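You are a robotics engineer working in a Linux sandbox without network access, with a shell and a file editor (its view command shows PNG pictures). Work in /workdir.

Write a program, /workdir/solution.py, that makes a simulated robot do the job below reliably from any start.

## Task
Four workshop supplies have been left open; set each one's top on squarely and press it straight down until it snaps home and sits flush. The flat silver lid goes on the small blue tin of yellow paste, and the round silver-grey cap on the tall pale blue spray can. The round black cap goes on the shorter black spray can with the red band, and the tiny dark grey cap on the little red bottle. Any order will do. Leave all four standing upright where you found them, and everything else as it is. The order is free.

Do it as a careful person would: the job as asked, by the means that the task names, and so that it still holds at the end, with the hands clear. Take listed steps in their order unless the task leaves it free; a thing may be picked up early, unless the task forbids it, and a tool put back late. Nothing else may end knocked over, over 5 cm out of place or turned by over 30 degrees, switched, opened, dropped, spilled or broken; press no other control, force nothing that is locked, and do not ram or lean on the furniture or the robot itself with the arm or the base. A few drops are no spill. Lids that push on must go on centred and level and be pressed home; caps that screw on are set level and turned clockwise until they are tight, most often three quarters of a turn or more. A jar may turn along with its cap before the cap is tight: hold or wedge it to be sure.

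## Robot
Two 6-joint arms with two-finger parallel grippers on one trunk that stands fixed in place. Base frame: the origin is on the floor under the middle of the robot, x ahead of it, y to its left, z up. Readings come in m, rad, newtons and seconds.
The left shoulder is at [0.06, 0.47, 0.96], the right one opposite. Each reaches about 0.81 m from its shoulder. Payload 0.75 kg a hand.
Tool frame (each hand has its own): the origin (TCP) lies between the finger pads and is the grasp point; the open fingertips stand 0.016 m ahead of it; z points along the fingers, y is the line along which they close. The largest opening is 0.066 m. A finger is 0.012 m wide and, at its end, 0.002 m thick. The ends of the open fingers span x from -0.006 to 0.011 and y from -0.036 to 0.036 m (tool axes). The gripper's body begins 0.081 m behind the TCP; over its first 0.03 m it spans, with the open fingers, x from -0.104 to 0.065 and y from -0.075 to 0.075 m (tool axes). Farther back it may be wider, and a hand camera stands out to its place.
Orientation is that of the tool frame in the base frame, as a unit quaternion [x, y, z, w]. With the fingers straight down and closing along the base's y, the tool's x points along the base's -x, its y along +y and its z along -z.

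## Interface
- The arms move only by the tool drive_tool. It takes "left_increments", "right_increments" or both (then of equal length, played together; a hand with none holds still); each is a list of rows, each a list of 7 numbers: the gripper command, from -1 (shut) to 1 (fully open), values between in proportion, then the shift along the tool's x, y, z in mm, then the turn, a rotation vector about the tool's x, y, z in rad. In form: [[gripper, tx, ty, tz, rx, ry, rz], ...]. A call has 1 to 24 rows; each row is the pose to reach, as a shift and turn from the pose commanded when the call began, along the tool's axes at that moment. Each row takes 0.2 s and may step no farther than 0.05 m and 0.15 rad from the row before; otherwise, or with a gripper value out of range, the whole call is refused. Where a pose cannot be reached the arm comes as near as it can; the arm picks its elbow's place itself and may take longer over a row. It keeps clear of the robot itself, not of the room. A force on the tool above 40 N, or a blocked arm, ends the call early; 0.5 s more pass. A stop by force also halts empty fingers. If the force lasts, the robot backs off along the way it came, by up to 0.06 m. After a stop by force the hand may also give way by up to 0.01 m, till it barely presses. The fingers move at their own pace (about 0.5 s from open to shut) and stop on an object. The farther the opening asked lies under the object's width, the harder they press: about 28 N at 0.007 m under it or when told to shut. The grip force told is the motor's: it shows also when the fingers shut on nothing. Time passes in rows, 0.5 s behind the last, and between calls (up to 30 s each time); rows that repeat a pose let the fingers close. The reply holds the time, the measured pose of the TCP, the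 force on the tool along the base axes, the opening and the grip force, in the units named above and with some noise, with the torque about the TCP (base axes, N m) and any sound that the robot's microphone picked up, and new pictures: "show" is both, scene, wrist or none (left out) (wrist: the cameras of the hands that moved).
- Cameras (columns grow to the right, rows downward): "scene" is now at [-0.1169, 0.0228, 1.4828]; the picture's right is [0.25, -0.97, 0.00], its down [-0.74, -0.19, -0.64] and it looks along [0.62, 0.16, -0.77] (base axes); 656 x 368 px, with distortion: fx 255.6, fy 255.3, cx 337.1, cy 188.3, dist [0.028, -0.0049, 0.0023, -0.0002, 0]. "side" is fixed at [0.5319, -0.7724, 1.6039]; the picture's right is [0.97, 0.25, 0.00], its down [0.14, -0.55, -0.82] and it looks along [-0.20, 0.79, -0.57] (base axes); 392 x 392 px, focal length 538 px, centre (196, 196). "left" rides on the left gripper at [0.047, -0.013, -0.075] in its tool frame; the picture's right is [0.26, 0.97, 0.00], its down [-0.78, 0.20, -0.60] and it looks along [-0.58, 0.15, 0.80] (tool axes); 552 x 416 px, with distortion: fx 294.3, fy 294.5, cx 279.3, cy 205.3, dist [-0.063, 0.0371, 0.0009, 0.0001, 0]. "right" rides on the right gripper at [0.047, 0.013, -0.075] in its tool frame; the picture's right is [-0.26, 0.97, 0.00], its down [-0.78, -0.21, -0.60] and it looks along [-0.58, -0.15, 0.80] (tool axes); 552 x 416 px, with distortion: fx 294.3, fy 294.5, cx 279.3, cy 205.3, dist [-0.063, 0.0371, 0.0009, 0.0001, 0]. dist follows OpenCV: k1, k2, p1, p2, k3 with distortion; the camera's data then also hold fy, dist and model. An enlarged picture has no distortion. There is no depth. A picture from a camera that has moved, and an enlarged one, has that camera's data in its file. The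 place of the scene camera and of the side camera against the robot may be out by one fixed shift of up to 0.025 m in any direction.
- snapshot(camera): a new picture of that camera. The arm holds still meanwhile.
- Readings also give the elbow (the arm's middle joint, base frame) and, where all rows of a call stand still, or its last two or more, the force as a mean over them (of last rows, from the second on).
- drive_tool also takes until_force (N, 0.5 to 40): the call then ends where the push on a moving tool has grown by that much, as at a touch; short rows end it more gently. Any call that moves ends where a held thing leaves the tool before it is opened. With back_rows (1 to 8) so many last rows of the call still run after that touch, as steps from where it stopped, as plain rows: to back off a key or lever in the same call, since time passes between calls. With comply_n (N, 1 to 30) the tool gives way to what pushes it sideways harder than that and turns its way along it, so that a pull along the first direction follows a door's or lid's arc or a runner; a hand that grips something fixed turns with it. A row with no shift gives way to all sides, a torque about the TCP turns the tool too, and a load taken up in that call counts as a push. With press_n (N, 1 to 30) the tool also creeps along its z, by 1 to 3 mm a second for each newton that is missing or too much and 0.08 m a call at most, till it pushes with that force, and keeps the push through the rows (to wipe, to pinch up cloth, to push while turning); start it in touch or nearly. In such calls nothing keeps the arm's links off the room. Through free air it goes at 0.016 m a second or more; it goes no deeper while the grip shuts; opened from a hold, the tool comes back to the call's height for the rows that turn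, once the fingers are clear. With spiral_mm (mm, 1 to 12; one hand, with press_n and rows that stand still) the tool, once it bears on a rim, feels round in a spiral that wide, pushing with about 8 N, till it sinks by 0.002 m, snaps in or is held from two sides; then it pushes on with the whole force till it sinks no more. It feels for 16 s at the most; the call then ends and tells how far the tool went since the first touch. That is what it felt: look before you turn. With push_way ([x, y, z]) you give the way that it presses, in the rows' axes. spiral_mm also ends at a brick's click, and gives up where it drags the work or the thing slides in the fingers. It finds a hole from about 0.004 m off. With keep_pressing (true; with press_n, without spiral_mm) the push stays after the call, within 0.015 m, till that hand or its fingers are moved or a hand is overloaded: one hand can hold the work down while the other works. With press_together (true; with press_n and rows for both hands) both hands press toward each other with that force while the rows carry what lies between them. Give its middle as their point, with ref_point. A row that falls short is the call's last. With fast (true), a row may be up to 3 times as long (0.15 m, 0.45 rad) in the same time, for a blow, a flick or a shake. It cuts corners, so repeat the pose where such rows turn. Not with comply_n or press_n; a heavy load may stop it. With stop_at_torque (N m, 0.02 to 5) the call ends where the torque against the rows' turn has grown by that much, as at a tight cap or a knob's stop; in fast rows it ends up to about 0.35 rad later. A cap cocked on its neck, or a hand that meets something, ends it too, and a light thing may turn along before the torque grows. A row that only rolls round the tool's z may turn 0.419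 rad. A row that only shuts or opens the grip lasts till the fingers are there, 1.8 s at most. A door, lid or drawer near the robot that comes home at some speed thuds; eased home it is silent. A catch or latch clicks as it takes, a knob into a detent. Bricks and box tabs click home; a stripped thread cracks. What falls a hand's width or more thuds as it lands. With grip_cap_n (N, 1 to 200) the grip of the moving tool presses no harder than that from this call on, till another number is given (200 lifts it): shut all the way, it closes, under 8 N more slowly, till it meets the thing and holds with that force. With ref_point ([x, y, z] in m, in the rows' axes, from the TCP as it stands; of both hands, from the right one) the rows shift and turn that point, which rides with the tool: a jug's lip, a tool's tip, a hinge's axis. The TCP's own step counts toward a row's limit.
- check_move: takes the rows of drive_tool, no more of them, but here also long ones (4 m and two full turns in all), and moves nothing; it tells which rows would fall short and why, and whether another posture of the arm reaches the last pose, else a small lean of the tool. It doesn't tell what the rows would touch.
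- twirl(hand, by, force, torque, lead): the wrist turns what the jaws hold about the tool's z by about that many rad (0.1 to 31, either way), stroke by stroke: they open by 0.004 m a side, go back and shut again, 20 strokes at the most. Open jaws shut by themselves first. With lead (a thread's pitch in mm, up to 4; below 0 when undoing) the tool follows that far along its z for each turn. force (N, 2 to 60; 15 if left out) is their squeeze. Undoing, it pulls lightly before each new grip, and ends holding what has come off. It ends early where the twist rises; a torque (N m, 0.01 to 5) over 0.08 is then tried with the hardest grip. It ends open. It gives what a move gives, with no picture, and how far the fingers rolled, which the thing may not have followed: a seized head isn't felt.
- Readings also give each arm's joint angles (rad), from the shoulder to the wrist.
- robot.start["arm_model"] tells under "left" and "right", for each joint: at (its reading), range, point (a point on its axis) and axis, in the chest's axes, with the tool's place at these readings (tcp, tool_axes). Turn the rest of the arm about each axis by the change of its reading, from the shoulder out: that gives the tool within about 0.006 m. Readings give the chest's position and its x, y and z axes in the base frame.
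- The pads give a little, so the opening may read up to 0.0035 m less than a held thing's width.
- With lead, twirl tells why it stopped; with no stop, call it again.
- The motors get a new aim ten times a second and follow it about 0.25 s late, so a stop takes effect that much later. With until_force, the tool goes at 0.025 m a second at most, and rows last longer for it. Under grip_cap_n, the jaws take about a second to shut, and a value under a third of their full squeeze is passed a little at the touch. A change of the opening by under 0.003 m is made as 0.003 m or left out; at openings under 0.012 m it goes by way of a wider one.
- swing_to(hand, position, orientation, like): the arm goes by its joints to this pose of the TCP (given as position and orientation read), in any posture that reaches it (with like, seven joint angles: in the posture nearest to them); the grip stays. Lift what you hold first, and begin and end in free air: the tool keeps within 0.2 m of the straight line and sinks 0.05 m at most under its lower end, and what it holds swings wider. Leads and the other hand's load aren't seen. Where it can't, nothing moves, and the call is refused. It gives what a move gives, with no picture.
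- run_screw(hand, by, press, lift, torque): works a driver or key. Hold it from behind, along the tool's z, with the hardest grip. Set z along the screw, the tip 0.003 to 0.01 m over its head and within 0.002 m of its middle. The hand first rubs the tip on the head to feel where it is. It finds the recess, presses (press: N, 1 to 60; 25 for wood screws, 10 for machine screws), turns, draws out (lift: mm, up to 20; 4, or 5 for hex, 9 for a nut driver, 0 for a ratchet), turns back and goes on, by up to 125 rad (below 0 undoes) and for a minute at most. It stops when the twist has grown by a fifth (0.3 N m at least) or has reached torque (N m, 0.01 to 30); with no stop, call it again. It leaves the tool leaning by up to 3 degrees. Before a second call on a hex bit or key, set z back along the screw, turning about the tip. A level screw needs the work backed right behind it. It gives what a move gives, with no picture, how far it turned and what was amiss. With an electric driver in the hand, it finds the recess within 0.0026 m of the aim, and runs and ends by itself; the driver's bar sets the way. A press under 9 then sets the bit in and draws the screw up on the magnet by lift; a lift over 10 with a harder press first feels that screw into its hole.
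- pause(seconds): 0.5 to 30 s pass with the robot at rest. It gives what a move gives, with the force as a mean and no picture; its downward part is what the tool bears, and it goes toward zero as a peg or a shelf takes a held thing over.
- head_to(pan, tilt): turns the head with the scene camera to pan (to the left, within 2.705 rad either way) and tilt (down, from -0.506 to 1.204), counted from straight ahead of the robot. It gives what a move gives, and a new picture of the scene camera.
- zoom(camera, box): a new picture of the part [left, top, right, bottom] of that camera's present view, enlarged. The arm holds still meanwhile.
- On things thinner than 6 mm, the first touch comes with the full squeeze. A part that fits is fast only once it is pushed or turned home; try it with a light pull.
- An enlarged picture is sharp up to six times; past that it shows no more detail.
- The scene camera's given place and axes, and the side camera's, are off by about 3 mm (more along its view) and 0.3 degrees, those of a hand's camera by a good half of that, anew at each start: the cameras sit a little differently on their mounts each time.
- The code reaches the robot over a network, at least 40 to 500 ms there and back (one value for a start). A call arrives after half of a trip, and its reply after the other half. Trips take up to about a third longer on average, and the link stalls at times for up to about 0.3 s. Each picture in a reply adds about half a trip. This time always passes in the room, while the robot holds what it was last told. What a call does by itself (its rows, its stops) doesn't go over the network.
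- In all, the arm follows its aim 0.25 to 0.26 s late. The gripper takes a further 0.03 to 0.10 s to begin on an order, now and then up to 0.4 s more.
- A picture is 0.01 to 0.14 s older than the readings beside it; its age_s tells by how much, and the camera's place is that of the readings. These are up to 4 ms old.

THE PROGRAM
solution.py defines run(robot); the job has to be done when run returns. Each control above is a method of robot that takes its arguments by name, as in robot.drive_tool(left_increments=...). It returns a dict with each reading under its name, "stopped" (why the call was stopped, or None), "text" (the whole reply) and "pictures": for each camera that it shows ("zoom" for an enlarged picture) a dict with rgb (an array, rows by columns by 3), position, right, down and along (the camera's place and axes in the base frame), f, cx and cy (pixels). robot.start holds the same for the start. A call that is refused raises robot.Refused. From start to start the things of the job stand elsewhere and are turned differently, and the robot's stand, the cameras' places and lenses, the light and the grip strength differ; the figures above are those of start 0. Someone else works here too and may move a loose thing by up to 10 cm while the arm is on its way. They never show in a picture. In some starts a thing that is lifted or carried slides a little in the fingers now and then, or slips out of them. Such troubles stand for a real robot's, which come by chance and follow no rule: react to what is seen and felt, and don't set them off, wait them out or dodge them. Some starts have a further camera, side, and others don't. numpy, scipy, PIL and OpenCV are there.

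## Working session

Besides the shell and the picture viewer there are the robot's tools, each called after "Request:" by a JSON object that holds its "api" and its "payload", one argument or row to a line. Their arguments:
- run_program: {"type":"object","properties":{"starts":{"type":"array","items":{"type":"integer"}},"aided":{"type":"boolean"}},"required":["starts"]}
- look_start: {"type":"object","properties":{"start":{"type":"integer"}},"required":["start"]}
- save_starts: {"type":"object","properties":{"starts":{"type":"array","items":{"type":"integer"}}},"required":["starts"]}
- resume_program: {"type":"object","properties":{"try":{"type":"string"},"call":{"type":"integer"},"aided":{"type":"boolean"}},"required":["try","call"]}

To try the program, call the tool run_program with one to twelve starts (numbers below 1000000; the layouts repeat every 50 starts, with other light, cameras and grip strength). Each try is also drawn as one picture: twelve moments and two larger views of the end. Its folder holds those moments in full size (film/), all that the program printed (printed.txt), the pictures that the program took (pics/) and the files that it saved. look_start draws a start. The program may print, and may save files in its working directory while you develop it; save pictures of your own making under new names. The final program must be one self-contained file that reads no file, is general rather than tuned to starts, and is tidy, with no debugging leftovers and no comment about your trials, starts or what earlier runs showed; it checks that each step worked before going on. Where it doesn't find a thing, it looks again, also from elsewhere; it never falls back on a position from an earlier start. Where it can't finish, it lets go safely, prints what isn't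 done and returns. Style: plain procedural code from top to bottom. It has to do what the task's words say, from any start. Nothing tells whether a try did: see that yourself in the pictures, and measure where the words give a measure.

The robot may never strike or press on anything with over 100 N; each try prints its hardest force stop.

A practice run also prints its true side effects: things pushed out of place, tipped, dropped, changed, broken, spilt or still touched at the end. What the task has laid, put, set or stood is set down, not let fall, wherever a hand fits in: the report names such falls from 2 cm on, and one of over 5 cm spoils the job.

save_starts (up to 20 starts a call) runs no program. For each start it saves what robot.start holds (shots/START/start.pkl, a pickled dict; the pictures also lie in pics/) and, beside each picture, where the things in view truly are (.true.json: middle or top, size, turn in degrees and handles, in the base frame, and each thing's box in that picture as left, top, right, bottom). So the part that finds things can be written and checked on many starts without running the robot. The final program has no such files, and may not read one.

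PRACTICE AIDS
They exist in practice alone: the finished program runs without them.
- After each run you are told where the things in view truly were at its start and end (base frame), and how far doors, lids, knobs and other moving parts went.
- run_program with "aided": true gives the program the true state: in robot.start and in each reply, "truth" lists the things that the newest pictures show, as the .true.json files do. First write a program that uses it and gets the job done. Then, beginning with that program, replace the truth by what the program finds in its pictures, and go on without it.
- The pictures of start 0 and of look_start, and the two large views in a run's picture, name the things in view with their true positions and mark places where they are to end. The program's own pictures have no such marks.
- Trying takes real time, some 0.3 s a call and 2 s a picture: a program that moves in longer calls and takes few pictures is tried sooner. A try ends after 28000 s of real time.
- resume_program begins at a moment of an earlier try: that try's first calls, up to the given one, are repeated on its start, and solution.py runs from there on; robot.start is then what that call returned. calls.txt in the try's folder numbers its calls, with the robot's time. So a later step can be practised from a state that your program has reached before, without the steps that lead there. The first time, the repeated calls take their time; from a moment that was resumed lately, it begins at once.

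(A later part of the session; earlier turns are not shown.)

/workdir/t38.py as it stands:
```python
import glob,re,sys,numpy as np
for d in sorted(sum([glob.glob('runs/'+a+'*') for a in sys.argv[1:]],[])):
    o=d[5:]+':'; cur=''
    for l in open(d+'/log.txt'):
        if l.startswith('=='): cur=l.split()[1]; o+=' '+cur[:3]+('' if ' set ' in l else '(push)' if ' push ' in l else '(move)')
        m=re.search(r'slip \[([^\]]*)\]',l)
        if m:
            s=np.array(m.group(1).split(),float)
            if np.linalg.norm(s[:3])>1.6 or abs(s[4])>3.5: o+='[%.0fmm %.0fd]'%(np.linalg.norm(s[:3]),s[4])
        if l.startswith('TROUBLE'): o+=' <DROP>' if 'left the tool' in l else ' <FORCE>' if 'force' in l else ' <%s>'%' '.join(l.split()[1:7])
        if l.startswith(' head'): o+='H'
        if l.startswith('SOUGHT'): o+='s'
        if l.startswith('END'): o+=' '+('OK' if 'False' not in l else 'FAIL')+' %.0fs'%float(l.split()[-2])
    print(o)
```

Request:
{"api": "run_program", "payload": {
  "starts": [112,113,114,116,118,119,121,125,126,127,128,129],
  "aided": true
}}

```text
start 112: the program ran to its end; ended at 688 s after 441 calls; force stops 0; side effects: none; picture: runs/025_start112/film.png
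truly, at the start (base frame, m): flux tin middle [0.42, -0.334, 0.908], turned -2.0 degrees; zinc spray can middle [0.561, -0.12, 0.988], turned -114.0 degrees; glue activator can middle [0.558, 0.114, 0.972], turned 147.0 degrees; threadlock bottle middle [0.457, 0.201, 0.925], turned 160.0 degrees; zinc spray can cap middle [0.4, -0.084, 0.919], turned -90.0 degrees; threadlock cap middle [0.4, 0.146, 0.907], turned -90.0 degrees; glue activator can cap middle [0.4, 0.036, 0.919], turned -90.0 degrees; zinc spray can button middle [0.561, -0.12, 1.086], slid to -0.0 (shut 0.0, open 0.003); flux tin lid middle [0.4, -0.204, 0.902], turned -90.0 degrees; glue activator can button middle [0.558, 0.114, 1.053], slid to -0.0 (shut 0.0, open 0.003)
truly, at the end (base frame, m): flux tin middle [0.42, -0.334, 0.908], turned -2.0 degrees; zinc spray can middle [0.561, -0.12, 0.988], turned -114.0 degrees; glue activator can middle [0.552, 0.104, 0.972], turned 146.0 degrees; threadlock bottle middle [0.456, 0.2, 0.925], turned 160.0 degrees; flux tin lid middle [0.42, -0.334, 0.92], turned -2.0 degrees; threadlock cap middle [0.456, 0.2, 0.947], turned -98.0 degrees
truly, parts that move: zinc spray can button slides from 0 (shut) to 3 (open) mm: -0 at the start, -0 to -0 on the way, -0 at the end; glue activator can button slides from 0 (shut) to 3 (open) mm: -0 at the start, -0 to -0 on the way, -0 at the end; desk fan vanes turns from 0 (shut) to 180 (open) degrees: 0 at the start, 0 to 0 on the way, 0 at the end; desk fan speed dial turns from 0 (shut) to 120 (open) degrees: 0 at the start, 0 to 0 on the way, 0 at the end; kitchen scale tare button slides from 0 (shut) to 2 (open) mm: -0 at the start, -0 to -0 on the way, -0 at the end; top side bench drawer slides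 from 0 (shut) to 420 (open) mm: -0 at the start, -0 to -0 on the way, -0 at the end; middle side bench drawer slides from 0 (shut) to 420 (open) mm: 0 at the start, 0 to 0 on the way, 0 at the end
The lid is fast on the tin.
The tiny cap is fast on the bottle.
The black cap is fast on the black can.
The silver cap is fast on the blue can.

start 113: the program ran to its end; ended at 818 s after 605 calls; force stops 0; side effects: none; picture: runs/025_start113/film.png
truly, at the start (base frame, m): flux tin middle [0.447, -0.274, 0.908], turned 82.0 degrees; zinc spray can middle [0.56, -0.014, 0.988], turned -83.0 degrees; glue activator can middle [0.607, 0.143, 0.972], turned -143.0 degrees; threadlock bottle middle [0.538, 0.25, 0.925], turned 34.0 degrees; zinc spray can button middle [0.56, -0.014, 1.086], slid to -0.0 (shut 0.0, open 0.003); zinc spray can cap middle [0.45, -0.037, 0.919], turned -90.0 degrees; flux tin lid middle [0.45, -0.157, 0.902], turned -90.0 degrees; glue activator can cap middle [0.45, 0.083, 0.919], turned -90.0 degrees; threadlock cap middle [0.45, 0.193, 0.907], turned -90.0 degrees; glue activator can button middle [0.607, 0.143, 1.053], slid to -0.0 (shut 0.0, open 0.003)
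truly, at the end (base frame, m): flux tin middle [0.448, -0.273, 0.908], turned 82.0 degrees; zinc spray can middle [0.56, -0.014, 0.988], turned -84.0 degrees; glue activator can middle [0.608, 0.142, 0.972], turned -142.0 degrees; threadlock bottle middle [0.538, 0.249, 0.925], turned 34.0 degrees; flux tin lid middle [0.448, -0.273, 0.92], turned 82.0 degrees; threadlock cap middle [0.538, 0.249, 0.947], turned -75.0 degrees
truly, parts that move: zinc spray can button slides from 0 (shut) to 3 (open) mm: -0 at the start, -0 to -0 on the way, -0 at the end; glue activator can button slides from 0 (shut) to 3 (open) mm: -0 at the start, -0 to -0 on the way, -0 at the end; desk fan vanes turns from 0 (shut) to 180 (open) degrees: 0 at the start, 0 to 0 on the way, 0 at the end; desk fan speed dial turns from 0 (shut) to 120 (open) degrees: 0 at the start, 0 to 0 on the way, 0 at the end; kitchen scale tare button slides from 0 (shut) to 2 (open) mm: -0 at the start, -0 to -0 on the way, -0 at the end; top side bench drawer slides from 0 (shut) to 420 (open) mm: -0 at the start, -0 to -0 on the way, -0 at the end; middle side bench drawer slides from 0 (shut) to 420 (open) mm: 0 at the start, 0 to 0 on the way, 0 at the end; spray bottle trigger turns from 0 (shut) to 20 (open) degrees: -0 at the start, -0 to -0 on the way, -0 at the end
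Trouble: the tin does not show
Trouble: the right arm was stopped: stopped in row 9 (right hand): the held thing left the tool; the commanded pose is now the measured one
Trouble: the right arm was stopped: stopped in row 9 (right hand): the held thing left the tool; the commanded pose is now the measured one
The lid is fast on the tin.
The tiny cap is fast on the bottle.
The black cap is fast on the black can.
The silver cap is fast on the blue can.

start 114: the program ran to its end; ended at 1147 s after 917 calls; force stops 1, the hardest at 40 N; side effects: activator spray/cap is still touched; picture: runs/025_start114/film.png
truly, at the start (base frame, m): flux tin middle [0.633, -0.246, 0.908], turned -1.0 degrees; zinc spray can middle [0.587, -0.057, 0.988], turned 102.0 degrees; glue activator can middle [0.65, 0.162, 0.972], turned -158.0 degrees; threadlock bottle middle [0.466, 0.357, 0.925], turned -71.0 degrees; glue activator can cap middle [0.45, 0.099, 0.919], turned -90.0 degrees; threadlock cap middle [0.45, 0.209, 0.907], turned -90.0 degrees; zinc spray can cap middle [0.45, -0.021, 0.919], turned -90.0 degrees; glue activator can button middle [0.65, 0.162, 1.053], slid to -0.0 (shut 0.0, open 0.003); zinc spray can button middle [0.587, -0.057, 1.086], slid to -0.0 (shut 0.0, open 0.003); flux tin lid middle [0.45, -0.141, 0.902], turned -90.0 degrees
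truly, at the end (base frame, m): flux tin middle [0.633, -0.247, 0.908], turned -1.0 degrees; zinc spray can middle [0.587, -0.057, 0.988], turned 102.0 degrees; glue activator can middle [0.649, 0.163, 0.972], turned -138.0 degrees; threadlock bottle middle [0.467, 0.356, 0.925], turned -71.0 degrees; glue activator can cap middle [0.601, 0.207, 0.977], turned 41.0 degrees; glue activator can button middle [0.649, 0.163, 1.053], slid to -0.0 (shut 0.0, open 0.003); steel bracket middle [0.73, 0.149, 0.917], turned -90.0 degrees; guide rail middle [0.68, 0.45, 0.907], turned -90.0 degrees; zinc spray can cap middle [0.45, -0.021, 0.919], turned -90.0 degrees; sponge middle [0.85, 0.28, 0.916]; zinc spray can button middle [0.587, -0.057, 1.086], slid to -0.0 (shut 0.0, open 0.003); top side bench drawer middle [0.652, 0.296, 0.721], slid to -0.0 (shut 0.0, open 0.42); sanding block middle [0.88, 0.12, 0.915], turned -85.0 degrees; plywood sign middle [0.72, -0.09, 0.904], turned -90.0 degrees; middle side bench drawer middle [0.652, 0.296, 0.602], slid to 0.0 (shut 0.0, open 0.42); desk fan speed dial middle [0.861, 0.502, 0.947], turned to 0.0 degrees (shut 0.0, open 120.0)
truly, parts that move: glue activator can button slides from 0 (shut) to 3 (open) mm: -0 at the start, -0 to -0 on the way, -0 at the end; zinc spray can button slides from 0 (shut) to 3 (open) mm: -0 at the start, -0 to -0 on the way, -0 at the end; desk fan vanes turns from 0 (shut) to 180 (open) degrees: 0 at the start, 0 to 0 on the way, 0 at the end; desk fan speed dial turns from 0 (shut) to 120 (open) degrees: 0 at the start, 0 to 0 on the way, 0 at the end; kitchen scale tare button slides from 0 (shut) to 2 (open) mm: -0 at the start, -0 to -0 on the way, -0 at the end; top side bench drawer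 slides from 0 (shut) to 420 (open) mm: -0 at the start, -0 to -0 on the way, -0 at the end; middle side bench drawer slides from 0 (shut) to 420 (open) mm: 0 at the start, 0 to 0 on the way, 0 at the end; spray bottle trigger turns from 0 (shut) to 20 (open) degrees: -0 at the start, -0 to -0 on the way, -0 at the end
t the black cap down
Trouble: there is no room to set the black cap down
Trouble: there is no room to set the black cap down
Trouble: there is no room to set the black cap down
Trouble: there is no room to set the black cap down
Trouble: there is no room to set the black cap down
Trouble: there is no room to set the black cap down
Trouble: there is no room to set the black cap down
Trouble: there is no room to set the black cap down
Trouble: there is no room to set the black cap down
Trouble: there is no room to set the black cap down
Trouble: there is no room to set the black cap down
Trouble: there is no room to set the black cap down
Trouble: there is no room to set the black cap down
Trouble: there is no room to set the black cap down
Trouble: there is no room to set the black cap down
Trouble: there is no room to set the black cap down
Trouble: there is no room to set the black cap down
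Trouble: there is no room to set the black cap down
Trouble: there is no room to set the black cap down
Trouble: there is no room to set the black cap down
Trouble: there is no room to set the black cap down
Trouble: there is no room to set the black cap down
Trouble: there is no room to set the black cap down
Trouble: there is no room to set the black cap down
Trouble: there is no room to set the black cap down
Trouble: there is no room to set the black cap down
Trouble: there is no room to set the black cap down
Trouble: there is no room to set the black cap down
Trouble: there is no room to set the black cap down
Trouble: there is no room to set the black cap down
Trouble: there is no room to set the black cap down
Trouble: there is no room to set the black cap down
Trouble: there is no room to set the black cap down
Trouble: there is no room to set the black cap down
Trouble: there is no room to set the black cap down
Trouble: there is no room to set the black cap down
Trouble: there is no room to set the black cap down
Trouble: there is no room to set the black cap down
Trouble: there is no room to set the black cap down
Trouble: there is no room to set the black cap down
Trouble: there is no room to set the black cap down
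Trouble: the left arm was stopped: stopped in row 6 (left hand): the force on the tool passed its limit at 40 N (the readings are from after the stop); the commanded pose is now the measured one
The lid is fast on the tin.
The tiny cap is fast on the bottle.
The black cap is NOT fast on the black can.
The silver cap is NOT fast on the blue can.

start 116: the program ran to its end; ended at 552 s after 414 calls; force stops 0; side effects: none; picture: runs/025_start116/film.png
truly, at the start (base frame, m): flux tin middle [0.434, -0.131, 0.908], turned -26.0 degrees; zinc spray can middle [0.587, 0.097, 0.988], turned -91.0 degrees; glue activator can middle [0.477, 0.266, 0.972], turned -172.0 degrees; threadlock bottle middle [0.407, 0.462, 0.925], turned 9.0 degrees; glue activator can button middle [0.477, 0.266, 1.053], slid to -0.0 (shut 0.0, open 0.003); threadlock cap middle [0.4, 0.32, 0.907], turned -90.0 degrees; glue activator can cap middle [0.4, 0.21, 0.919], turned -90.0 degrees; zinc spray can cap middle [0.4, 0.09, 0.919], turned -90.0 degrees; zinc spray can button middle [0.587, 0.097, 1.086], slid to -0.0 (shut 0.0, open 0.003); aluminium block middle [0.66, -0.44, 0.915], turned -90.0 degrees
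truly, at the end (base frame, m): flux tin middle [0.435, -0.132, 0.908], turned -27.0 degrees; zinc spray can middle [0.588, 0.096, 0.988], turned -91.0 degrees; glue activator can middle [0.478, 0.266, 0.972], turned -172.0 degrees; threadlock bottle middle [0.407, 0.462, 0.925], turned 9.0 degrees; threadlock cap middle [0.407, 0.462, 0.947], turned -177.0 degrees; glue activator can cap middle [0.478, 0.266, 1.058], turned -80.0 degrees; glue activator can button middle [0.478, 0.266, 1.053], slid to -0.0 (shut 0.0, open 0.003)
truly, parts that move: glue activator can button slides from 0 (shut) to 3 (open) mm: -0 at the start, -0 to -0 on the way, -0 at the end; zinc spray can button slides from 0 (shut) to 3 (open) mm: -0 at the start, -0 to -0 on the way, -0 at the end; desk fan vanes turns from 0 (shut) to 180 (open) degrees: 0 at the start, 0 to 0 on the way, 0 at the end; desk fan speed dial turns from 0 (shut) to 120 (open) degrees: 0 at the start, 0 to 0 on the way, 0 at the end; kitchen scale tare button slides from 0 (shut) to 2 (open) mm: -0 at the start, -0 to -0 on the way, -0 at the end; top side bench drawer slides from 0 (shut) to 420 (open) mm: -0 at the start, -0 to -0 on the way, -0 at the end; middle side bench drawer slides from 0 (shut) to 420 (open) mm: 0 at the start, 0 to 0 on the way, 0 at the end; spray bottle trigger turns from 0 (shut) to 20 (open) degrees: -0 at the start, -0 to -0 on the way, -0 at the end
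The lid is fast on the tin.
The tiny cap is fast on the bottle.
The black cap is fast on the black can.
The silver cap is fast on the blue can.

start 118: the program ran to its end; ended at 584 s after 451 calls; force stops 0; side effects: none; picture: runs/025_start118/film.png
truly, at the start (base frame, m): flux tin middle [0.526, -0.094, 0.908], turned 177.0 degrees; zinc spray can middle [0.576, 0.024, 0.988], turned 17.0 degrees; glue activator can middle [0.593, 0.17, 0.972], turned 64.0 degrees; threadlock bottle middle [0.627, 0.23, 0.925], turned -72.0 degrees; glue activator can cap middle [0.45, 0.199, 0.919], turned -90.0 degrees; zinc spray can cap middle [0.45, 0.079, 0.919], turned -90.0 degrees; glue activator can button middle [0.593, 0.17, 1.053], slid to -0.0 (shut 0.0, open 0.003); threadlock cap middle [0.45, 0.309, 0.907], turned -90.0 degrees; zinc spray can button middle [0.576, 0.024, 1.086], slid to -0.0 (shut 0.0, open 0.003); flux tin lid middle [0.45, -0.041, 0.902], turned -90.0 degrees
truly, at the end (base frame, m): flux tin middle [0.525, -0.094, 0.908], turned 177.0 degrees; zinc spray can middle [0.577, 0.024, 0.988], turned 16.0 degrees; glue activator can middle [0.593, 0.17, 0.972], turned 64.0 degrees; threadlock bottle middle [0.626, 0.23, 0.925], turned -74.0 degrees
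truly, parts that move: glue activator can button slides from 0 (shut) to 3 (open) mm: -0 at the start, -0 to -0 on the way, -0 at the end; zinc spray can button slides from 0 (shut) to 3 (open) mm: -0 at the start, -0 to -0 on the way, -0 at the end; desk fan vanes turns from 0 (shut) to 180 (open) degrees: 0 at the start, 0 to 0 on the way, 0 at the end; desk fan speed dial turns from 0 (shut) to 120 (open) degrees: 0 at the start, 0 to 0 on the way, 0 at the end; kitchen scale tare button slides from 0 (shut) to 2 (open) mm: -0 at the start, -0 to -0 on the way, -0 at the end; top side bench drawer slides from 0 (shut) to 420 (open) mm: -0 at the start, -0 to -0 on the way, -0 at the end; middle side bench drawer slides from 0 (shut) to 420 (open) mm: 0 at the start, 0 to 0 on the way, 0 at the end; spray bottle trigger turns from 0 (shut) to 20 (open) degrees: -0 at the start, -0 to -0 on the way, -0 at the end
The lid is fast on the tin.
The tiny cap is fast on the bottle.
The black cap is fast on the black can.
The silver cap is fast on the blue can.

start 119: the program ran to its end; ended at 664 s after 425 calls; force stops 0; side effects: none; picture: runs/025_start119/film.png
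truly, at the start (base frame, m): flux tin middle [0.556, -0.207, 0.908], turned 48.0 degrees; zinc spray can middle [0.529, -0.014, 0.988], turned 119.0 degrees; glue activator can middle [0.556, 0.077, 0.972], turned 51.0 degrees; threadlock bottle middle [0.487, 0.109, 0.925], turned 27.0 degrees; threadlock cap middle [0.4, 0.175, 0.907], turned -90.0 degrees; flux tin lid middle [0.4, -0.175, 0.902], turned -90.0 degrees; guide rail middle [0.63, 0.45, 0.907], turned -90.0 degrees; aluminium block middle [0.66, -0.49, 0.915], turned -90.0 degrees
truly, at the end (base frame, m): flux tin middle [0.556, -0.207, 0.908], turned 48.0 degrees; zinc spray can middle [0.53, -0.013, 0.988], turned 118.0 degrees; glue activator can middle [0.557, 0.076, 0.972], turned 51.0 degrees; threadlock bottle middle [0.487, 0.11, 0.925], turned 28.0 degrees
truly, parts that move: glue activator can button slides from 0 (shut) to 3 (open) mm: -0 at the start, -0 to -0 on the way, -0 at the end; zinc spray can button slides from 0 (shut) to 3 (open) mm: -0 at the start, -0 to -0 on the way, -0 at the end; desk fan vanes turns from 0 (shut) to 180 (open) degrees: 0 at the start, 0 to 0 on the way, 0 at the end; desk fan speed dial turns from 0 (shut) to 120 (open) degrees: 0 at the start, 0 to 0 on the way, 0 at the end; kitchen scale tare button slides from 0 (shut) to 2 (open) mm: -0 at the start, -0 to -0 on the way, -0 at the end; top side bench drawer slides from 0 (shut) to 420 (open) mm: -0 at the start, -0 to -0 on the way, -0 at the end; middle side bench drawer slides from 0 (shut) to 420 (open) mm: 0 at the start, 0 to 0 on the way, 0 at the end; spray bottle trigger turns from 0 (shut) to 20 (open) degrees: -0 at the start, -0 to -0 on the way, -0 at the end
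The lid is fast on the tin.
The tiny cap is fast on the bottle.
The black cap is fast on the black can.
The silver cap is fast on the blue can.

start 121: the program ran to its end; ended at 589 s after 437 calls; force stops 0; side effects: none; picture: runs/025_start121/film.png
truly, at the start (base frame, m): flux tin middle [0.549, -0.122, 0.908], turned -110.0 degrees; zinc spray can middle [0.493, 0.106, 0.988], turned -85.0 degrees; glue activator can middle [0.557, 0.24, 0.972], turned 75.0 degrees; threadlock bottle middle [0.397, 0.422, 0.925], turned 11.0 degrees; zinc spray can button middle [0.493, 0.106, 1.086], slid to -0.0 (shut 0.0, open 0.003); glue activator can button middle [0.557, 0.24, 1.053], slid to -0.0 (shut 0.0, open 0.003); threadlock cap middle [0.4, 0.316, 0.907], turned -90.0 degrees; glue activator can cap middle [0.4, 0.206, 0.919], turned -90.0 degrees; zinc spray can cap middle [0.4, 0.086, 0.919], turned -90.0 degrees; aluminium block middle [0.66, -0.44, 0.915], turned -90.0 degrees; flux tin lid middle [0.4, -0.034, 0.902], turned -90.0 degrees
truly, at the end (base frame, m): flux tin middle [0.55, -0.121, 0.908], turned -110.0 degrees; zinc spray can middle [0.493, 0.106, 0.988], turned -85.0 degrees; glue activator can middle [0.558, 0.24, 0.972], turned 75.0 degrees; threadlock bottle middle [0.398, 0.422, 0.925], turned 11.0 degrees; threadlock cap middle [0.398, 0.422, 0.947], turned -82.0 degrees; glue activator can cap middle [0.558, 0.24, 1.058], turned -76.0 degrees; glue activator can button middle [0.558, 0.24, 1.053], slid to -0.0 (shut 0.0, open 0.003); zinc spray can cap middle [0.493, 0.106, 1.091], turned -175.0 degrees; zinc spray can button middle [0.493, 0.106, 1.086], slid to -0.0 (shut 0.0, open 0.003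)
truly, parts that move: zinc spray can button slides from 0 (shut) to 3 (open) mm: -0 at the start, -0 to -0 on the way, -0 at the end; glue activator can button slides from 0 (shut) to 3 (open) mm: -0 at the start, -0 to -0 on the way, -0 at the end; desk fan vanes turns from 0 (shut) to 180 (open) degrees: 0 at the start, 0 to 0 on the way, 0 at the end; desk fan speed dial turns from 0 (shut) to 120 (open) degrees: 0 at the start, 0 to 0 on the way, 0 at the end; kitchen scale tare button slides from 0 (shut) to 2 (open) mm: -0 at the start, -0 to -0 on the way, -0 at the end; top side bench drawer slides from 0 (shut) to 420 (open) mm: -0 at the start, -0 to -0 on the way, -0 at the end; middle side bench drawer slides from 0 (shut) to 420 (open) mm: 0 at the start, 0 to 0 on the way, 0 at the end; spray bottle trigger turns from 0 (shut) to 20 (open) degrees: -0 at the start, -0 to -0 on the way, -0 at the end
The lid is fast on the tin.
The tiny cap is fast on the bottle.
The black cap is fast on the black can.
The silver cap is fast on the blue can.

start 125: the program ran to its end; ended at 652 s after 469 calls; force stops 0; side effects: none; picture: runs/025_start125/film.png
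truly, at the start (base frame, m): flux tin middle [0.555, -0.167, 0.908], turned 1.0 degrees; zinc spray can middle [0.65, 0.067, 0.988], turned -30.0 degrees; glue activator can middle [0.61, 0.223, 0.972], turned 85.0 degrees; threadlock bottle middle [0.543, 0.404, 0.925], turned 54.0 degrees; threadlock cap middle [0.45, 0.243, 0.907], turned -90.0 degrees; glue activator can cap middle [0.45, 0.133, 0.919], turned -90.0 degrees; glue activator can button middle [0.61, 0.223, 1.053], slid to -0.0 (shut 0.0, open 0.003); zinc spray can cap middle [0.45, 0.013, 0.919], turned -90.0 degrees; zinc spray can button middle [0.65, 0.067, 1.086], slid to -0.0 (shut 0.0, open 0.003)
truly, at the end (base frame, m): flux tin middle [0.555, -0.167, 0.908], turned 1.0 degrees; zinc spray can middle [0.641, 0.063, 0.988], turned -32.0 degrees; glue activator can middle [0.611, 0.223, 0.972], turned 85.0 degrees; threadlock bottle middle [0.543, 0.403, 0.925], turned 53.0 degrees; threadlock cap middle [0.543, 0.403, 0.947], turned -60.0 degrees; glue activator can cap middle [0.611, 0.223, 1.058], turned -165.0 degrees; glue activator can button middle [0.611, 0.223, 1.053], slid to -0.0 (shut 0.0, open 0.003)
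truly, parts that move: glue activator can button slides from 0 (shut) to 3 (open) mm: -0 at the start, -0 to -0 on the way, -0 at the end; zinc spray can button slides from 0 (shut) to 3 (open) mm: -0 at the start, -0 to -0 on the way, -0 at the end; desk fan vanes turns from 0 (shut) to 180 (open) degrees: 0 at the start, 0 to 0 on the way, 0 at the end; desk fan speed dial turns from 0 (shut) to 120 (open) degrees: 0 at the start, 0 to 0 on the way, 0 at the end; kitchen scale tare button slides from 0 (shut) to 2 (open) mm: -0 at the start, -0 to -0 on the way, -0 at the end; top side bench drawer slides from 0 (shut) to 420 (open) mm: -0 at the start, -0 to -0 on the way, -0 at the end; middle side bench drawer slides from 0 (shut) to 420 (open) mm: 0 at the start, 0 to 0 on the way, 0 at the end; spray bottle trigger turns from 0 (shut) to 20 (open) degrees: -0 at the start, -0 to -0 on the way, -0 at the end
The lid is fast on the tin.
The tiny cap is fast on the bottle.
The black cap is fast on the black can.
The silver cap is fast on the blue can.

start 126: the program ran to its end; ended at 678 s after 446 calls; force stops 0; side effects: none; picture: runs/025_start126/film.png
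truly, at the start (base frame, m): flux tin middle [0.578, -0.172, 0.908], turned 46.0 degrees; zinc spray can middle [0.516, -0.034, 0.988], turned 83.0 degrees; glue activator can middle [0.555, 0.176, 0.972], turned 28.0 degrees; threadlock bottle middle [0.542, 0.276, 0.925], turned 84.0 degrees; glue activator can button middle [0.555, 0.176, 1.053], slid to -0.0 (shut 0.0, open 0.003); threadlock cap middle [0.4, 0.195, 0.907], turned -90.0 degrees; glue activator can cap middle [0.4, 0.085, 0.919], turned -90.0 degrees; zinc spray can button middle [0.516, -0.034, 1.086], slid to -0.0 (shut 0.0, open 0.003); zinc spray can cap middle [0.4, -0.035, 0.919], turned -90.0 degrees; flux tin lid middle [0.4, -0.155, 0.902], turned -90.0 degrees; aluminium block middle [0.66, -0.39, 0.915], turned -90.0 degrees
truly, at the end (base frame, m): flux tin middle [0.578, -0.173, 0.908], turned 46.0 degrees; zinc spray can middle [0.516, -0.034, 0.988], turned 83.0 degrees; glue activator can middle [0.555, 0.176, 0.972], turned 28.0 degrees; threadlock bottle middle [0.542, 0.276, 0.925], turned 83.0 degrees; threadlock cap middle [0.542, 0.276, 0.947], turned -69.0 degrees; glue activator can cap middle [0.555, 0.176, 1.058], turned -69.0 degrees; glue activator can button middle [0.555, 0.176, 1.053], slid to -0.0 (shut 0.0, open 0.003)
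truly, parts that move: glue activator can button slides from 0 (shut) to 3 (open) mm: -0 at the start, -0 to -0 on the way, -0 at the end; zinc spray can button slides from 0 (shut) to 3 (open) mm: -0 at the start, -0 to -0 on the way, -0 at the end; desk fan vanes turns from 0 (shut) to 180 (open) degrees: 0 at the start, 0 to 0 on the way, 0 at the end; desk fan speed dial turns from 0 (shut) to 120 (open) degrees: 0 at the start, 0 to 0 on the way, 0 at the end; kitchen scale tare button slides from 0 (shut) to 2 (open) mm: -0 at the start, -0 to -0 on the way, -0 at the end; top side bench drawer slides from 0 (shut) to 420 (open) mm: -0 at the start, -0 to -0 on the way, -0 at the end; middle side bench drawer slides from 0 (shut) to 420 (open) mm: 0 at the start, 0 to 0 on the way, 0 at the end
The lid is fast on the tin.
The tiny cap is fast on the bottle.
The black cap is fast on the black can.
The silver cap is fast on the blue can.

start 127: the program ran to its end; ended at 742 s after 492 calls; force stops 0; side effects: none; picture: runs/025_start127/film.png
truly, at the start (base frame, m): flux tin middle [0.603, -0.245, 0.908], turned -6.0 degrees; zinc spray can middle [0.598, 0.068, 0.988], turned -94.0 degrees; glue activator can middle [0.6, 0.215, 0.972], turned -176.0 degrees; threadlock bottle middle [0.588, 0.303, 0.925], turned 160.0 degrees; threadlock cap middle [0.46, 0.19, 0.907], turned -90.0 degrees; glue activator can cap middle [0.46, 0.08, 0.919], turned -90.0 degrees; glue activator can button middle [0.6, 0.215, 1.053], slid to -0.0 (shut 0.0, open 0.003); zinc spray can button middle [0.598, 0.068, 1.086], slid to -0.0 (shut 0.0, open 0.003); zinc spray can cap middle [0.46, -0.04, 0.919], turned -90.0 degrees; flux tin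 lid middle [0.46, -0.16, 0.902], turned -90.0 degrees; aluminium block middle [0.66, -0.44, 0.915], turned -90.0 degrees
truly, at the end (base frame, m): flux tin middle [0.605, -0.245, 0.908], turned -5.0 degrees; zinc spray can middle [0.598, 0.068, 0.988], turned -94.0 degrees; glue activator can middle [0.601, 0.214, 0.972], turned -176.0 degrees; threadlock bottle middle [0.588, 0.302, 0.925], turned 161.0 degrees; threadlock cap middle [0.588, 0.302, 0.947], turned -91.0 degrees; glue activator can cap middle [0.601, 0.214, 1.058], turned -144.0 degrees; glue activator can button middle [0.601, 0.214, 1.053], slid to -0.0 (shut 0.0, open 0.003)
truly, parts that move: glue activator can button slides from 0 (shut) to 3 (open) mm: -0 at the start, -0 to -0 on the way, -0 at the end; zinc spray can button slides from 0 (shut) to 3 (open) mm: -0 at the start, -0 to -0 on the way, -0 at the end; desk fan vanes turns from 0 (shut) to 180 (open) degrees: 0 at the start, 0 to 0 on the way, 0 at the end; desk fan speed dial turns from 0 (shut) to 120 (open) degrees: 0 at the start, 0 to 0 on the way, 0 at the end; kitchen scale tare button slides from 0 (shut) to 2 (open) mm: -0 at the start, -0 to -0 on the way, -0 at the end; top side bench drawer slides from 0 (shut) to 420 (open) mm: -0 at the start, -0 to -0 on the way, -0 at the end; middle side bench drawer slides from 0 (shut) to 420 (open) mm: 0 at the start, 0 to 0 on the way, 0 at the end; spray bottle trigger turns from 0 (shut) to 20 (open) degrees: -0 at the start, -0 to -0 on the way, -0 at the end
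Trouble: the right arm was stopped: stopped in row 17 (right hand): the held thing left the tool; the commanded pose is now the measured one
The lid is fast on the tin.
The tiny cap is fast on the bottle.
The black cap is fast on the black can.
The silver cap is fast on the blue can.

start 128: the program ran to its end; ended at 696 s after 432 calls; force stops 0; side effects: none; picture: runs/025_start128/film.png
truly, at the start (base frame, m): flux tin middle [0.513, -0.26, 0.908], turned 132.0 degrees; zinc spray can middle [0.668, -0.167, 0.988], turned -30.0 degrees; glue activator can middle [0.526, 0.095, 0.972], turned -167.0 degrees; threadlock bottle middle [0.446, 0.093, 0.925], turned 173.0 degrees; zinc spray can cap middle [0.45, -0.101, 0.919], turned -90.0 degrees; glue activator can cap middle [0.45, 0.019, 0.919], turned -90.0 degrees; flux tin lid middle [0.45, -0.221, 0.902], turned -90.0 degrees; glue activator can button middle [0.526, 0.095, 1.053], slid to -0.0 (shut 0.0, open 0.003); threadlock cap middle [0.45, 0.129, 0.907], turned -90.0 degrees; zinc spray can button middle [0.668, -0.167, 1.086], slid to -0.0 (shut 0.0, open 0.003)
truly, at the end (base frame, m): flux tin middle [0.514, -0.26, 0.908], turned 132.0 degrees; zinc spray can middle [0.669, -0.167, 0.988], turned -30.0 degrees; glue activator can middle [0.528, 0.095, 0.972], turned -168.0 degrees; threadlock bottle middle [0.445, 0.093, 0.925], turned 174.0 degrees; flux tin lid middle [0.514, -0.26, 0.92], turned -48.0 degrees
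truly, parts that move: glue activator can button slides from 0 (shut) to 3 (open) mm: -0 at the start, -0 to -0 on the way, -0 at the end; zinc spray can button slides from 0 (shut) to 3 (open) mm: -0 at the start, -0 to -0 on the way, -0 at the end; desk fan vanes turns from 0 (shut) to 180 (open) degrees: 0 at the start, 0 to 0 on the way, 0 at the end; kitchen scale tare button slides from 0 (shut) to 2 (open) mm: -0 at the start, -0 to -0 on the way, -0 at the end; top side bench drawer slides from 0 (shut) to 420 (open) mm: -0 at the start, -0 to -0 on the way, -0 at the end; middle side bench drawer slides from 0 (shut) to 420 (open) mm: 0 at the start, 0 to 0 on the way, 0 at the end; desk fan speed dial turns from 0 (shut) to 120 (open) degrees: 0 at the start, 0 to 0 on the way, 0 at the end
Trouble: the right arm was stopped: stopped in row 10 (right hand): the held thing left the tool; the commanded pose is now the measured one
The lid is fast on the tin.
The tiny cap is fast on the bottle.
The black cap is fast on the black can.
The silver cap is fast on the blue can.

start 129: the program ran to its end; ended at 575 s after 407 calls; force stops 0; side effects: none; picture: runs/025_start129/film.png
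truly, at the start (base frame, m): flux tin middle [0.49, -0.259, 0.908], turned -115.0 degrees; zinc spray can middle [0.531, -0.083, 0.988], turned 170.0 degrees; glue activator can middle [0.472, 0.037, 0.972], turned -5.0 degrees; threadlock bottle middle [0.453, 0.172, 0.925], turned 135.0 degrees; zinc spray can button middle [0.531, -0.083, 1.086], slid to -0.0 (shut 0.0, open 0.003); glue activator can button middle [0.472, 0.037, 1.053], slid to -0.0 (shut 0.0, open 0.003); zinc spray can cap middle [0.4, -0.16, 0.919], turned -90.0 degrees; glue activator can cap middle [0.4, -0.04, 0.919], turned -90.0 degrees; flux tin lid middle [0.4, -0.28, 0.902], turned -90.0 degrees; threadlock cap middle [0.4, 0.07, 0.907], turned -90.0 degrees
truly, at the end (base frame, m): flux tin middle [0.49, -0.259, 0.908], turned -115.0 degrees; zinc spray can middle [0.531, -0.083, 0.988], turned 171.0 degrees; glue activator can middle [0.473, 0.036, 0.972], turned -5.0 degrees; threadlock bottle middle [0.454, 0.171, 0.925], turned 135.0 degrees; flux tin lid middle [0.49, -0.259, 0.92], turned 66.0 degrees; threadlock cap middle [0.454, 0.171, 0.947], turned -51.0 degrees
truly, parts that move: zinc spray can button slides from 0 (shut) to 3 (open) mm: -0 at the start, -0 to -0 on the way, -0 at the end; glue activator can button slides from 0 (shut) to 3 (open) mm: -0 at the start, -0 to -0 on the way, -0 at the end; desk fan vanes turns from 0 (shut) to 180 (open) degrees: 0 at the start, 0 to 0 on the way, 0 at the end; desk fan speed dial turns from 0 (shut) to 120 (open) degrees: 0 at the start, 0 to 0 on the way, 0 at the end; kitchen scale tare button slides from 0 (shut) to 2 (open) mm: -0 at the start, -0 to -0 on the way, -0 at the end; top side bench drawer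 slides from 0 (shut) to 420 (open) mm: -0 at the start, -0 to -0 on the way, -0 at the end; middle side bench drawer slides from 0 (shut) to 420 (open) mm: 0 at the start, 0 to 0 on the way, 0 at the end; spray bottle trigger turns from 0 (shut) to 20 (open) degrees: -0 at the start, -0 to -0 on the way, -0 at the end
The lid is fast on the tin.
The tiny cap is fast on the bottle.
The black cap is fast on the black can.
The silver cap is fast on the blue can.
```

```bash
cd /workdir && python t38.py 025
```

```text
025_start112: lid tin blaH silH OK 684s
025_start113: lidH <the tin does not show 125.10> lid <DROP> lid <DROP> lid tin bla silH OK 817s
025_start114: lid tin blaH[2mm 3d] <row 1 steps farther than a>[10mm 19d]H <the black can does not show> <there is no room to set> <there is no room to set> <there is no room to set> <there is no room to set> <there is no room to set> <there is no room to set> <there is no room to set> <there is no room to set> <there is no room to set> <there is no room to set> <there is no room to set> <there is no room to set> <there is no room to set> <there is no room to set> <there is no room to set> <there is no room to set> <there is no room to set> <there is no room to set> <there is no room to set> <there is no room to set> <there is no room to set> <there is no room to set> <there is no room to set> <there is no room to set> <there is no room to set> <there is no room to set> <there is no room to set> <there is no room to set> <there is no room to set> <there is no room to set> <there is no room to set> <there is no room to set> <there is no room to set> <there is no room to set> <there is no room to set> <there is no room to set> <there is no room to set> <there is no room to set> <there is no room to set> <there is no room to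 set> <there is no room to set> <there is no room to set> <there is no room to set> <there is no room to set> <there is no room to set> <there is no room to set> <there is no room to set> <there is no room to set> <there is no room to set> <FORCE> FAIL 1147s
025_start116: lid tin bla sil[2mm -2d]H OK 550s
025_start118: lid tin bla silH OK 583s
025_start119: lid tin bla silH OK 661s
025_start121: lid tin bla sil OK 587s
025_start125: lid tin[2mm -1d] bla sil[2mm 0d][6mm 2d]H[7mm 1d][7mm 11d] OK 650s
025_start126: lid tin bla sil[2mm -0d]H OK 675s
025_start127: lid <DROP> lid tin bla sil[2mm 2d] OK 739s
025_start128: lid <DROP> lid(push) tin bla sil[2mm -0d]H[4mm 7d] OK 693s
025_start129: lid tin bla silH OK 574s
```

```bash
cd /workdir && grep -n -A26 "== black cap" runs/025_start114/log.txt | cut -c1-290 | sed 's/ sw \[[^]]*\]//'
```

```text
60:== black cap set l  0 p 54 r  0 h-125 c 0.4 t 262
61- route 0.76 n4 legs2
62- look 23 1 0.86 [ 0.1  0.2  0.2  0.  -0.   0. ] [451.7 105.3 900.7] black cap:[450  99 919] t0 y-90.0
63- look 24 1 0.87 [-0.  -0.3 -0.2 -0.1  0.1 -0. ] [451.7 105.  900.5] black cap:[450  99 919] t0 y-90.0
64- look 25 1 0.86 [-0.1 -0.1 -0.4 -0.   0.  -0. ] [451.6 104.9 900.1] black cap:[450  99 919] t0 y-90.0
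65- off [-0.3  0.2  0.1  0.7  0.5 -0.8] F [-21.4   8.4  -0.4]
66- held 26 0 0.83 0.83 slip [ 0.2  0.2 -0.6  0.1 -0.  -0.3] base REL [-199.9  -63.1    0.3    0.3   -0.     0. ] gap 44.2 black cap:[450  99 919] t0 y-90.0 black can:[650 162 972] t0 y-158.0
67- held 27 1 0.86 0.86 slip [ 0.2 -0.  -0.2  0.1 -0.   0. ] base REL [-200.3  -62.7   25.3    0.1    0.1    0. ] gap 44.2 black cap:[449  99 944] t0 y-90.0 black can:[650 162 972] t0 y-158.0
68- setting c0.0 h335 r0
69- route 2.24 n213 legs5
70- held 28 0 0.85 0.85 slip [ 0.2 -0.1 -0.4  0.   0.2 -0. ] base 0.53 [ 2.4 -1.7  0.2 -0.   0.  -0. ] REL [ -3.2   1.3 176.2  -0.1  -0.2   0. ] gap 44.8 black cap:[ 653  161 1092] t0 y10.0 black can:[650 162 972] t0 y-158.0
71- head | [651.6 168.5 899.9]
72- held 29 0 0.85 0.85 slip [-0.2 -0.   0.4  0.1 -0.  -0. ] base 0.46 [ 2.3 -2.1  0.1 -0.   0.  -0. ] REL [ -2.7   1.5 168.8  -0.4   0.8   0. ] gap 45.4 black cap:[ 653  162 1084] t1 y10.0 black can:[650 162 972] t0 y-158.0
73- held 30 0 0.90 0.90 slip [ 0.  -0.   0.1  0.   0.   0. ] base 0.51 [-0.7  0.6  0.1  0.   0.  -0. ] REL [  0.4  -0.7 158.3   0.8  -0.1   0. ] gap 45.4 black cap:[ 656  160 1074] t1 y10.0 black can:[650 162 972] t0 y-158.0
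74- held 31 0 0.82 0.82 slip [ 1.2  0.  -1.4 -0.1  3.2 -0. ] base 0.54 [ 1.   0.7 -0.1 -0.  -0.   0. ] REL [ -2.7   0.1 145.8   3.1  -1.7   0. ] gap 44.8 black cap:[ 655  161 1062] t3 y10.0 black can:[650 162 972] t0 y-158.0
75-   step [ -0.2  -0.6 146.4  -0.4   0.3   0. ] F [-8.1  3.3  7.3] lead [-4.9 28.9 12.5  9.3 15.8 -1.1] gap 44.5
76-   step [ -0.3  -0.2 146.4  -0.3  -0.    0. ] F [-11.2   6.5   7. ] lead [-2.9 29.4 18.1 -0.5  6.5 12. ] gap 44.5
77-   step [ -0.3  -0.3 146.4  -0.3  -0.    0. ] F [-3.3  3.9 11.7] lead [-2.7 31.3 18.4 -0.8  6.4 12.3] gap 44.5
78-   step [ -0.3  -0.4 146.3  -0.2  -0.3   0. ] F [-13.2   5.6   6.4] lead [-2.4 31.7 22.4  4.4  1.4  7.7] gap 44.5
79-   step [ -0.1  -0.2 146.2  -0.2  -0.3   0. ] F [ 0.1 -0.2 15.3] lead [-3.  33.4 22.7 11.6  1.5  6.6] gap 44.5
80-   step [ -0.1  -0.2 146.2  -0.2  -0.3   0. ] F [-7.9  4.2 10.5] lead [-3.3 35.3 23.  18.2  1.1  2.5] gap 44.5
81-   step [ -0.   -0.2 146.1  -0.2  -0.3   0. ] F [-3.   2.1 14. ] lead [-3.4 36.9 23.3 22.3  1.2  2.4] gap 44.5
82-   step [  0.2  -0.4 146.1  -0.3  -0.3   0. ] F [ 5.3 -2.5 20.4] lead [-3.1 38.6 23.  20.8  3.6  3.6] gap 44.5
83-   step [  0.5  -0.5 146.2  -0.7  -0.6   0. ] F [ 3.7 -1.1 18.2] lead [-1.2 38.9 23.8 14.2  7.8  6.8] gap 44.5
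84-   step [  0.5  -0.5 146.1  -0.2   0.1   0. ] F [-0.6 -2.1 16.6] lead [ 3.3 38.5 28.   8.5  5.9  7.9] gap 44.5
85-   step [  0.6  -0.3 145.8  -0.2   0.1   0. ] F [ 9.8 -6.3 22.1] lead [ 2.8 38.4 30.1  9.3  6.8  7. ] gap 44.5
86-   step [  0.5  -0.3 145.7  -0.1   0.2   0. ] F [ 4.1 -1.9 18.7] lead [ 2.8 38.6 32.6  8.6  7.1 12.4] gap 44.5
```

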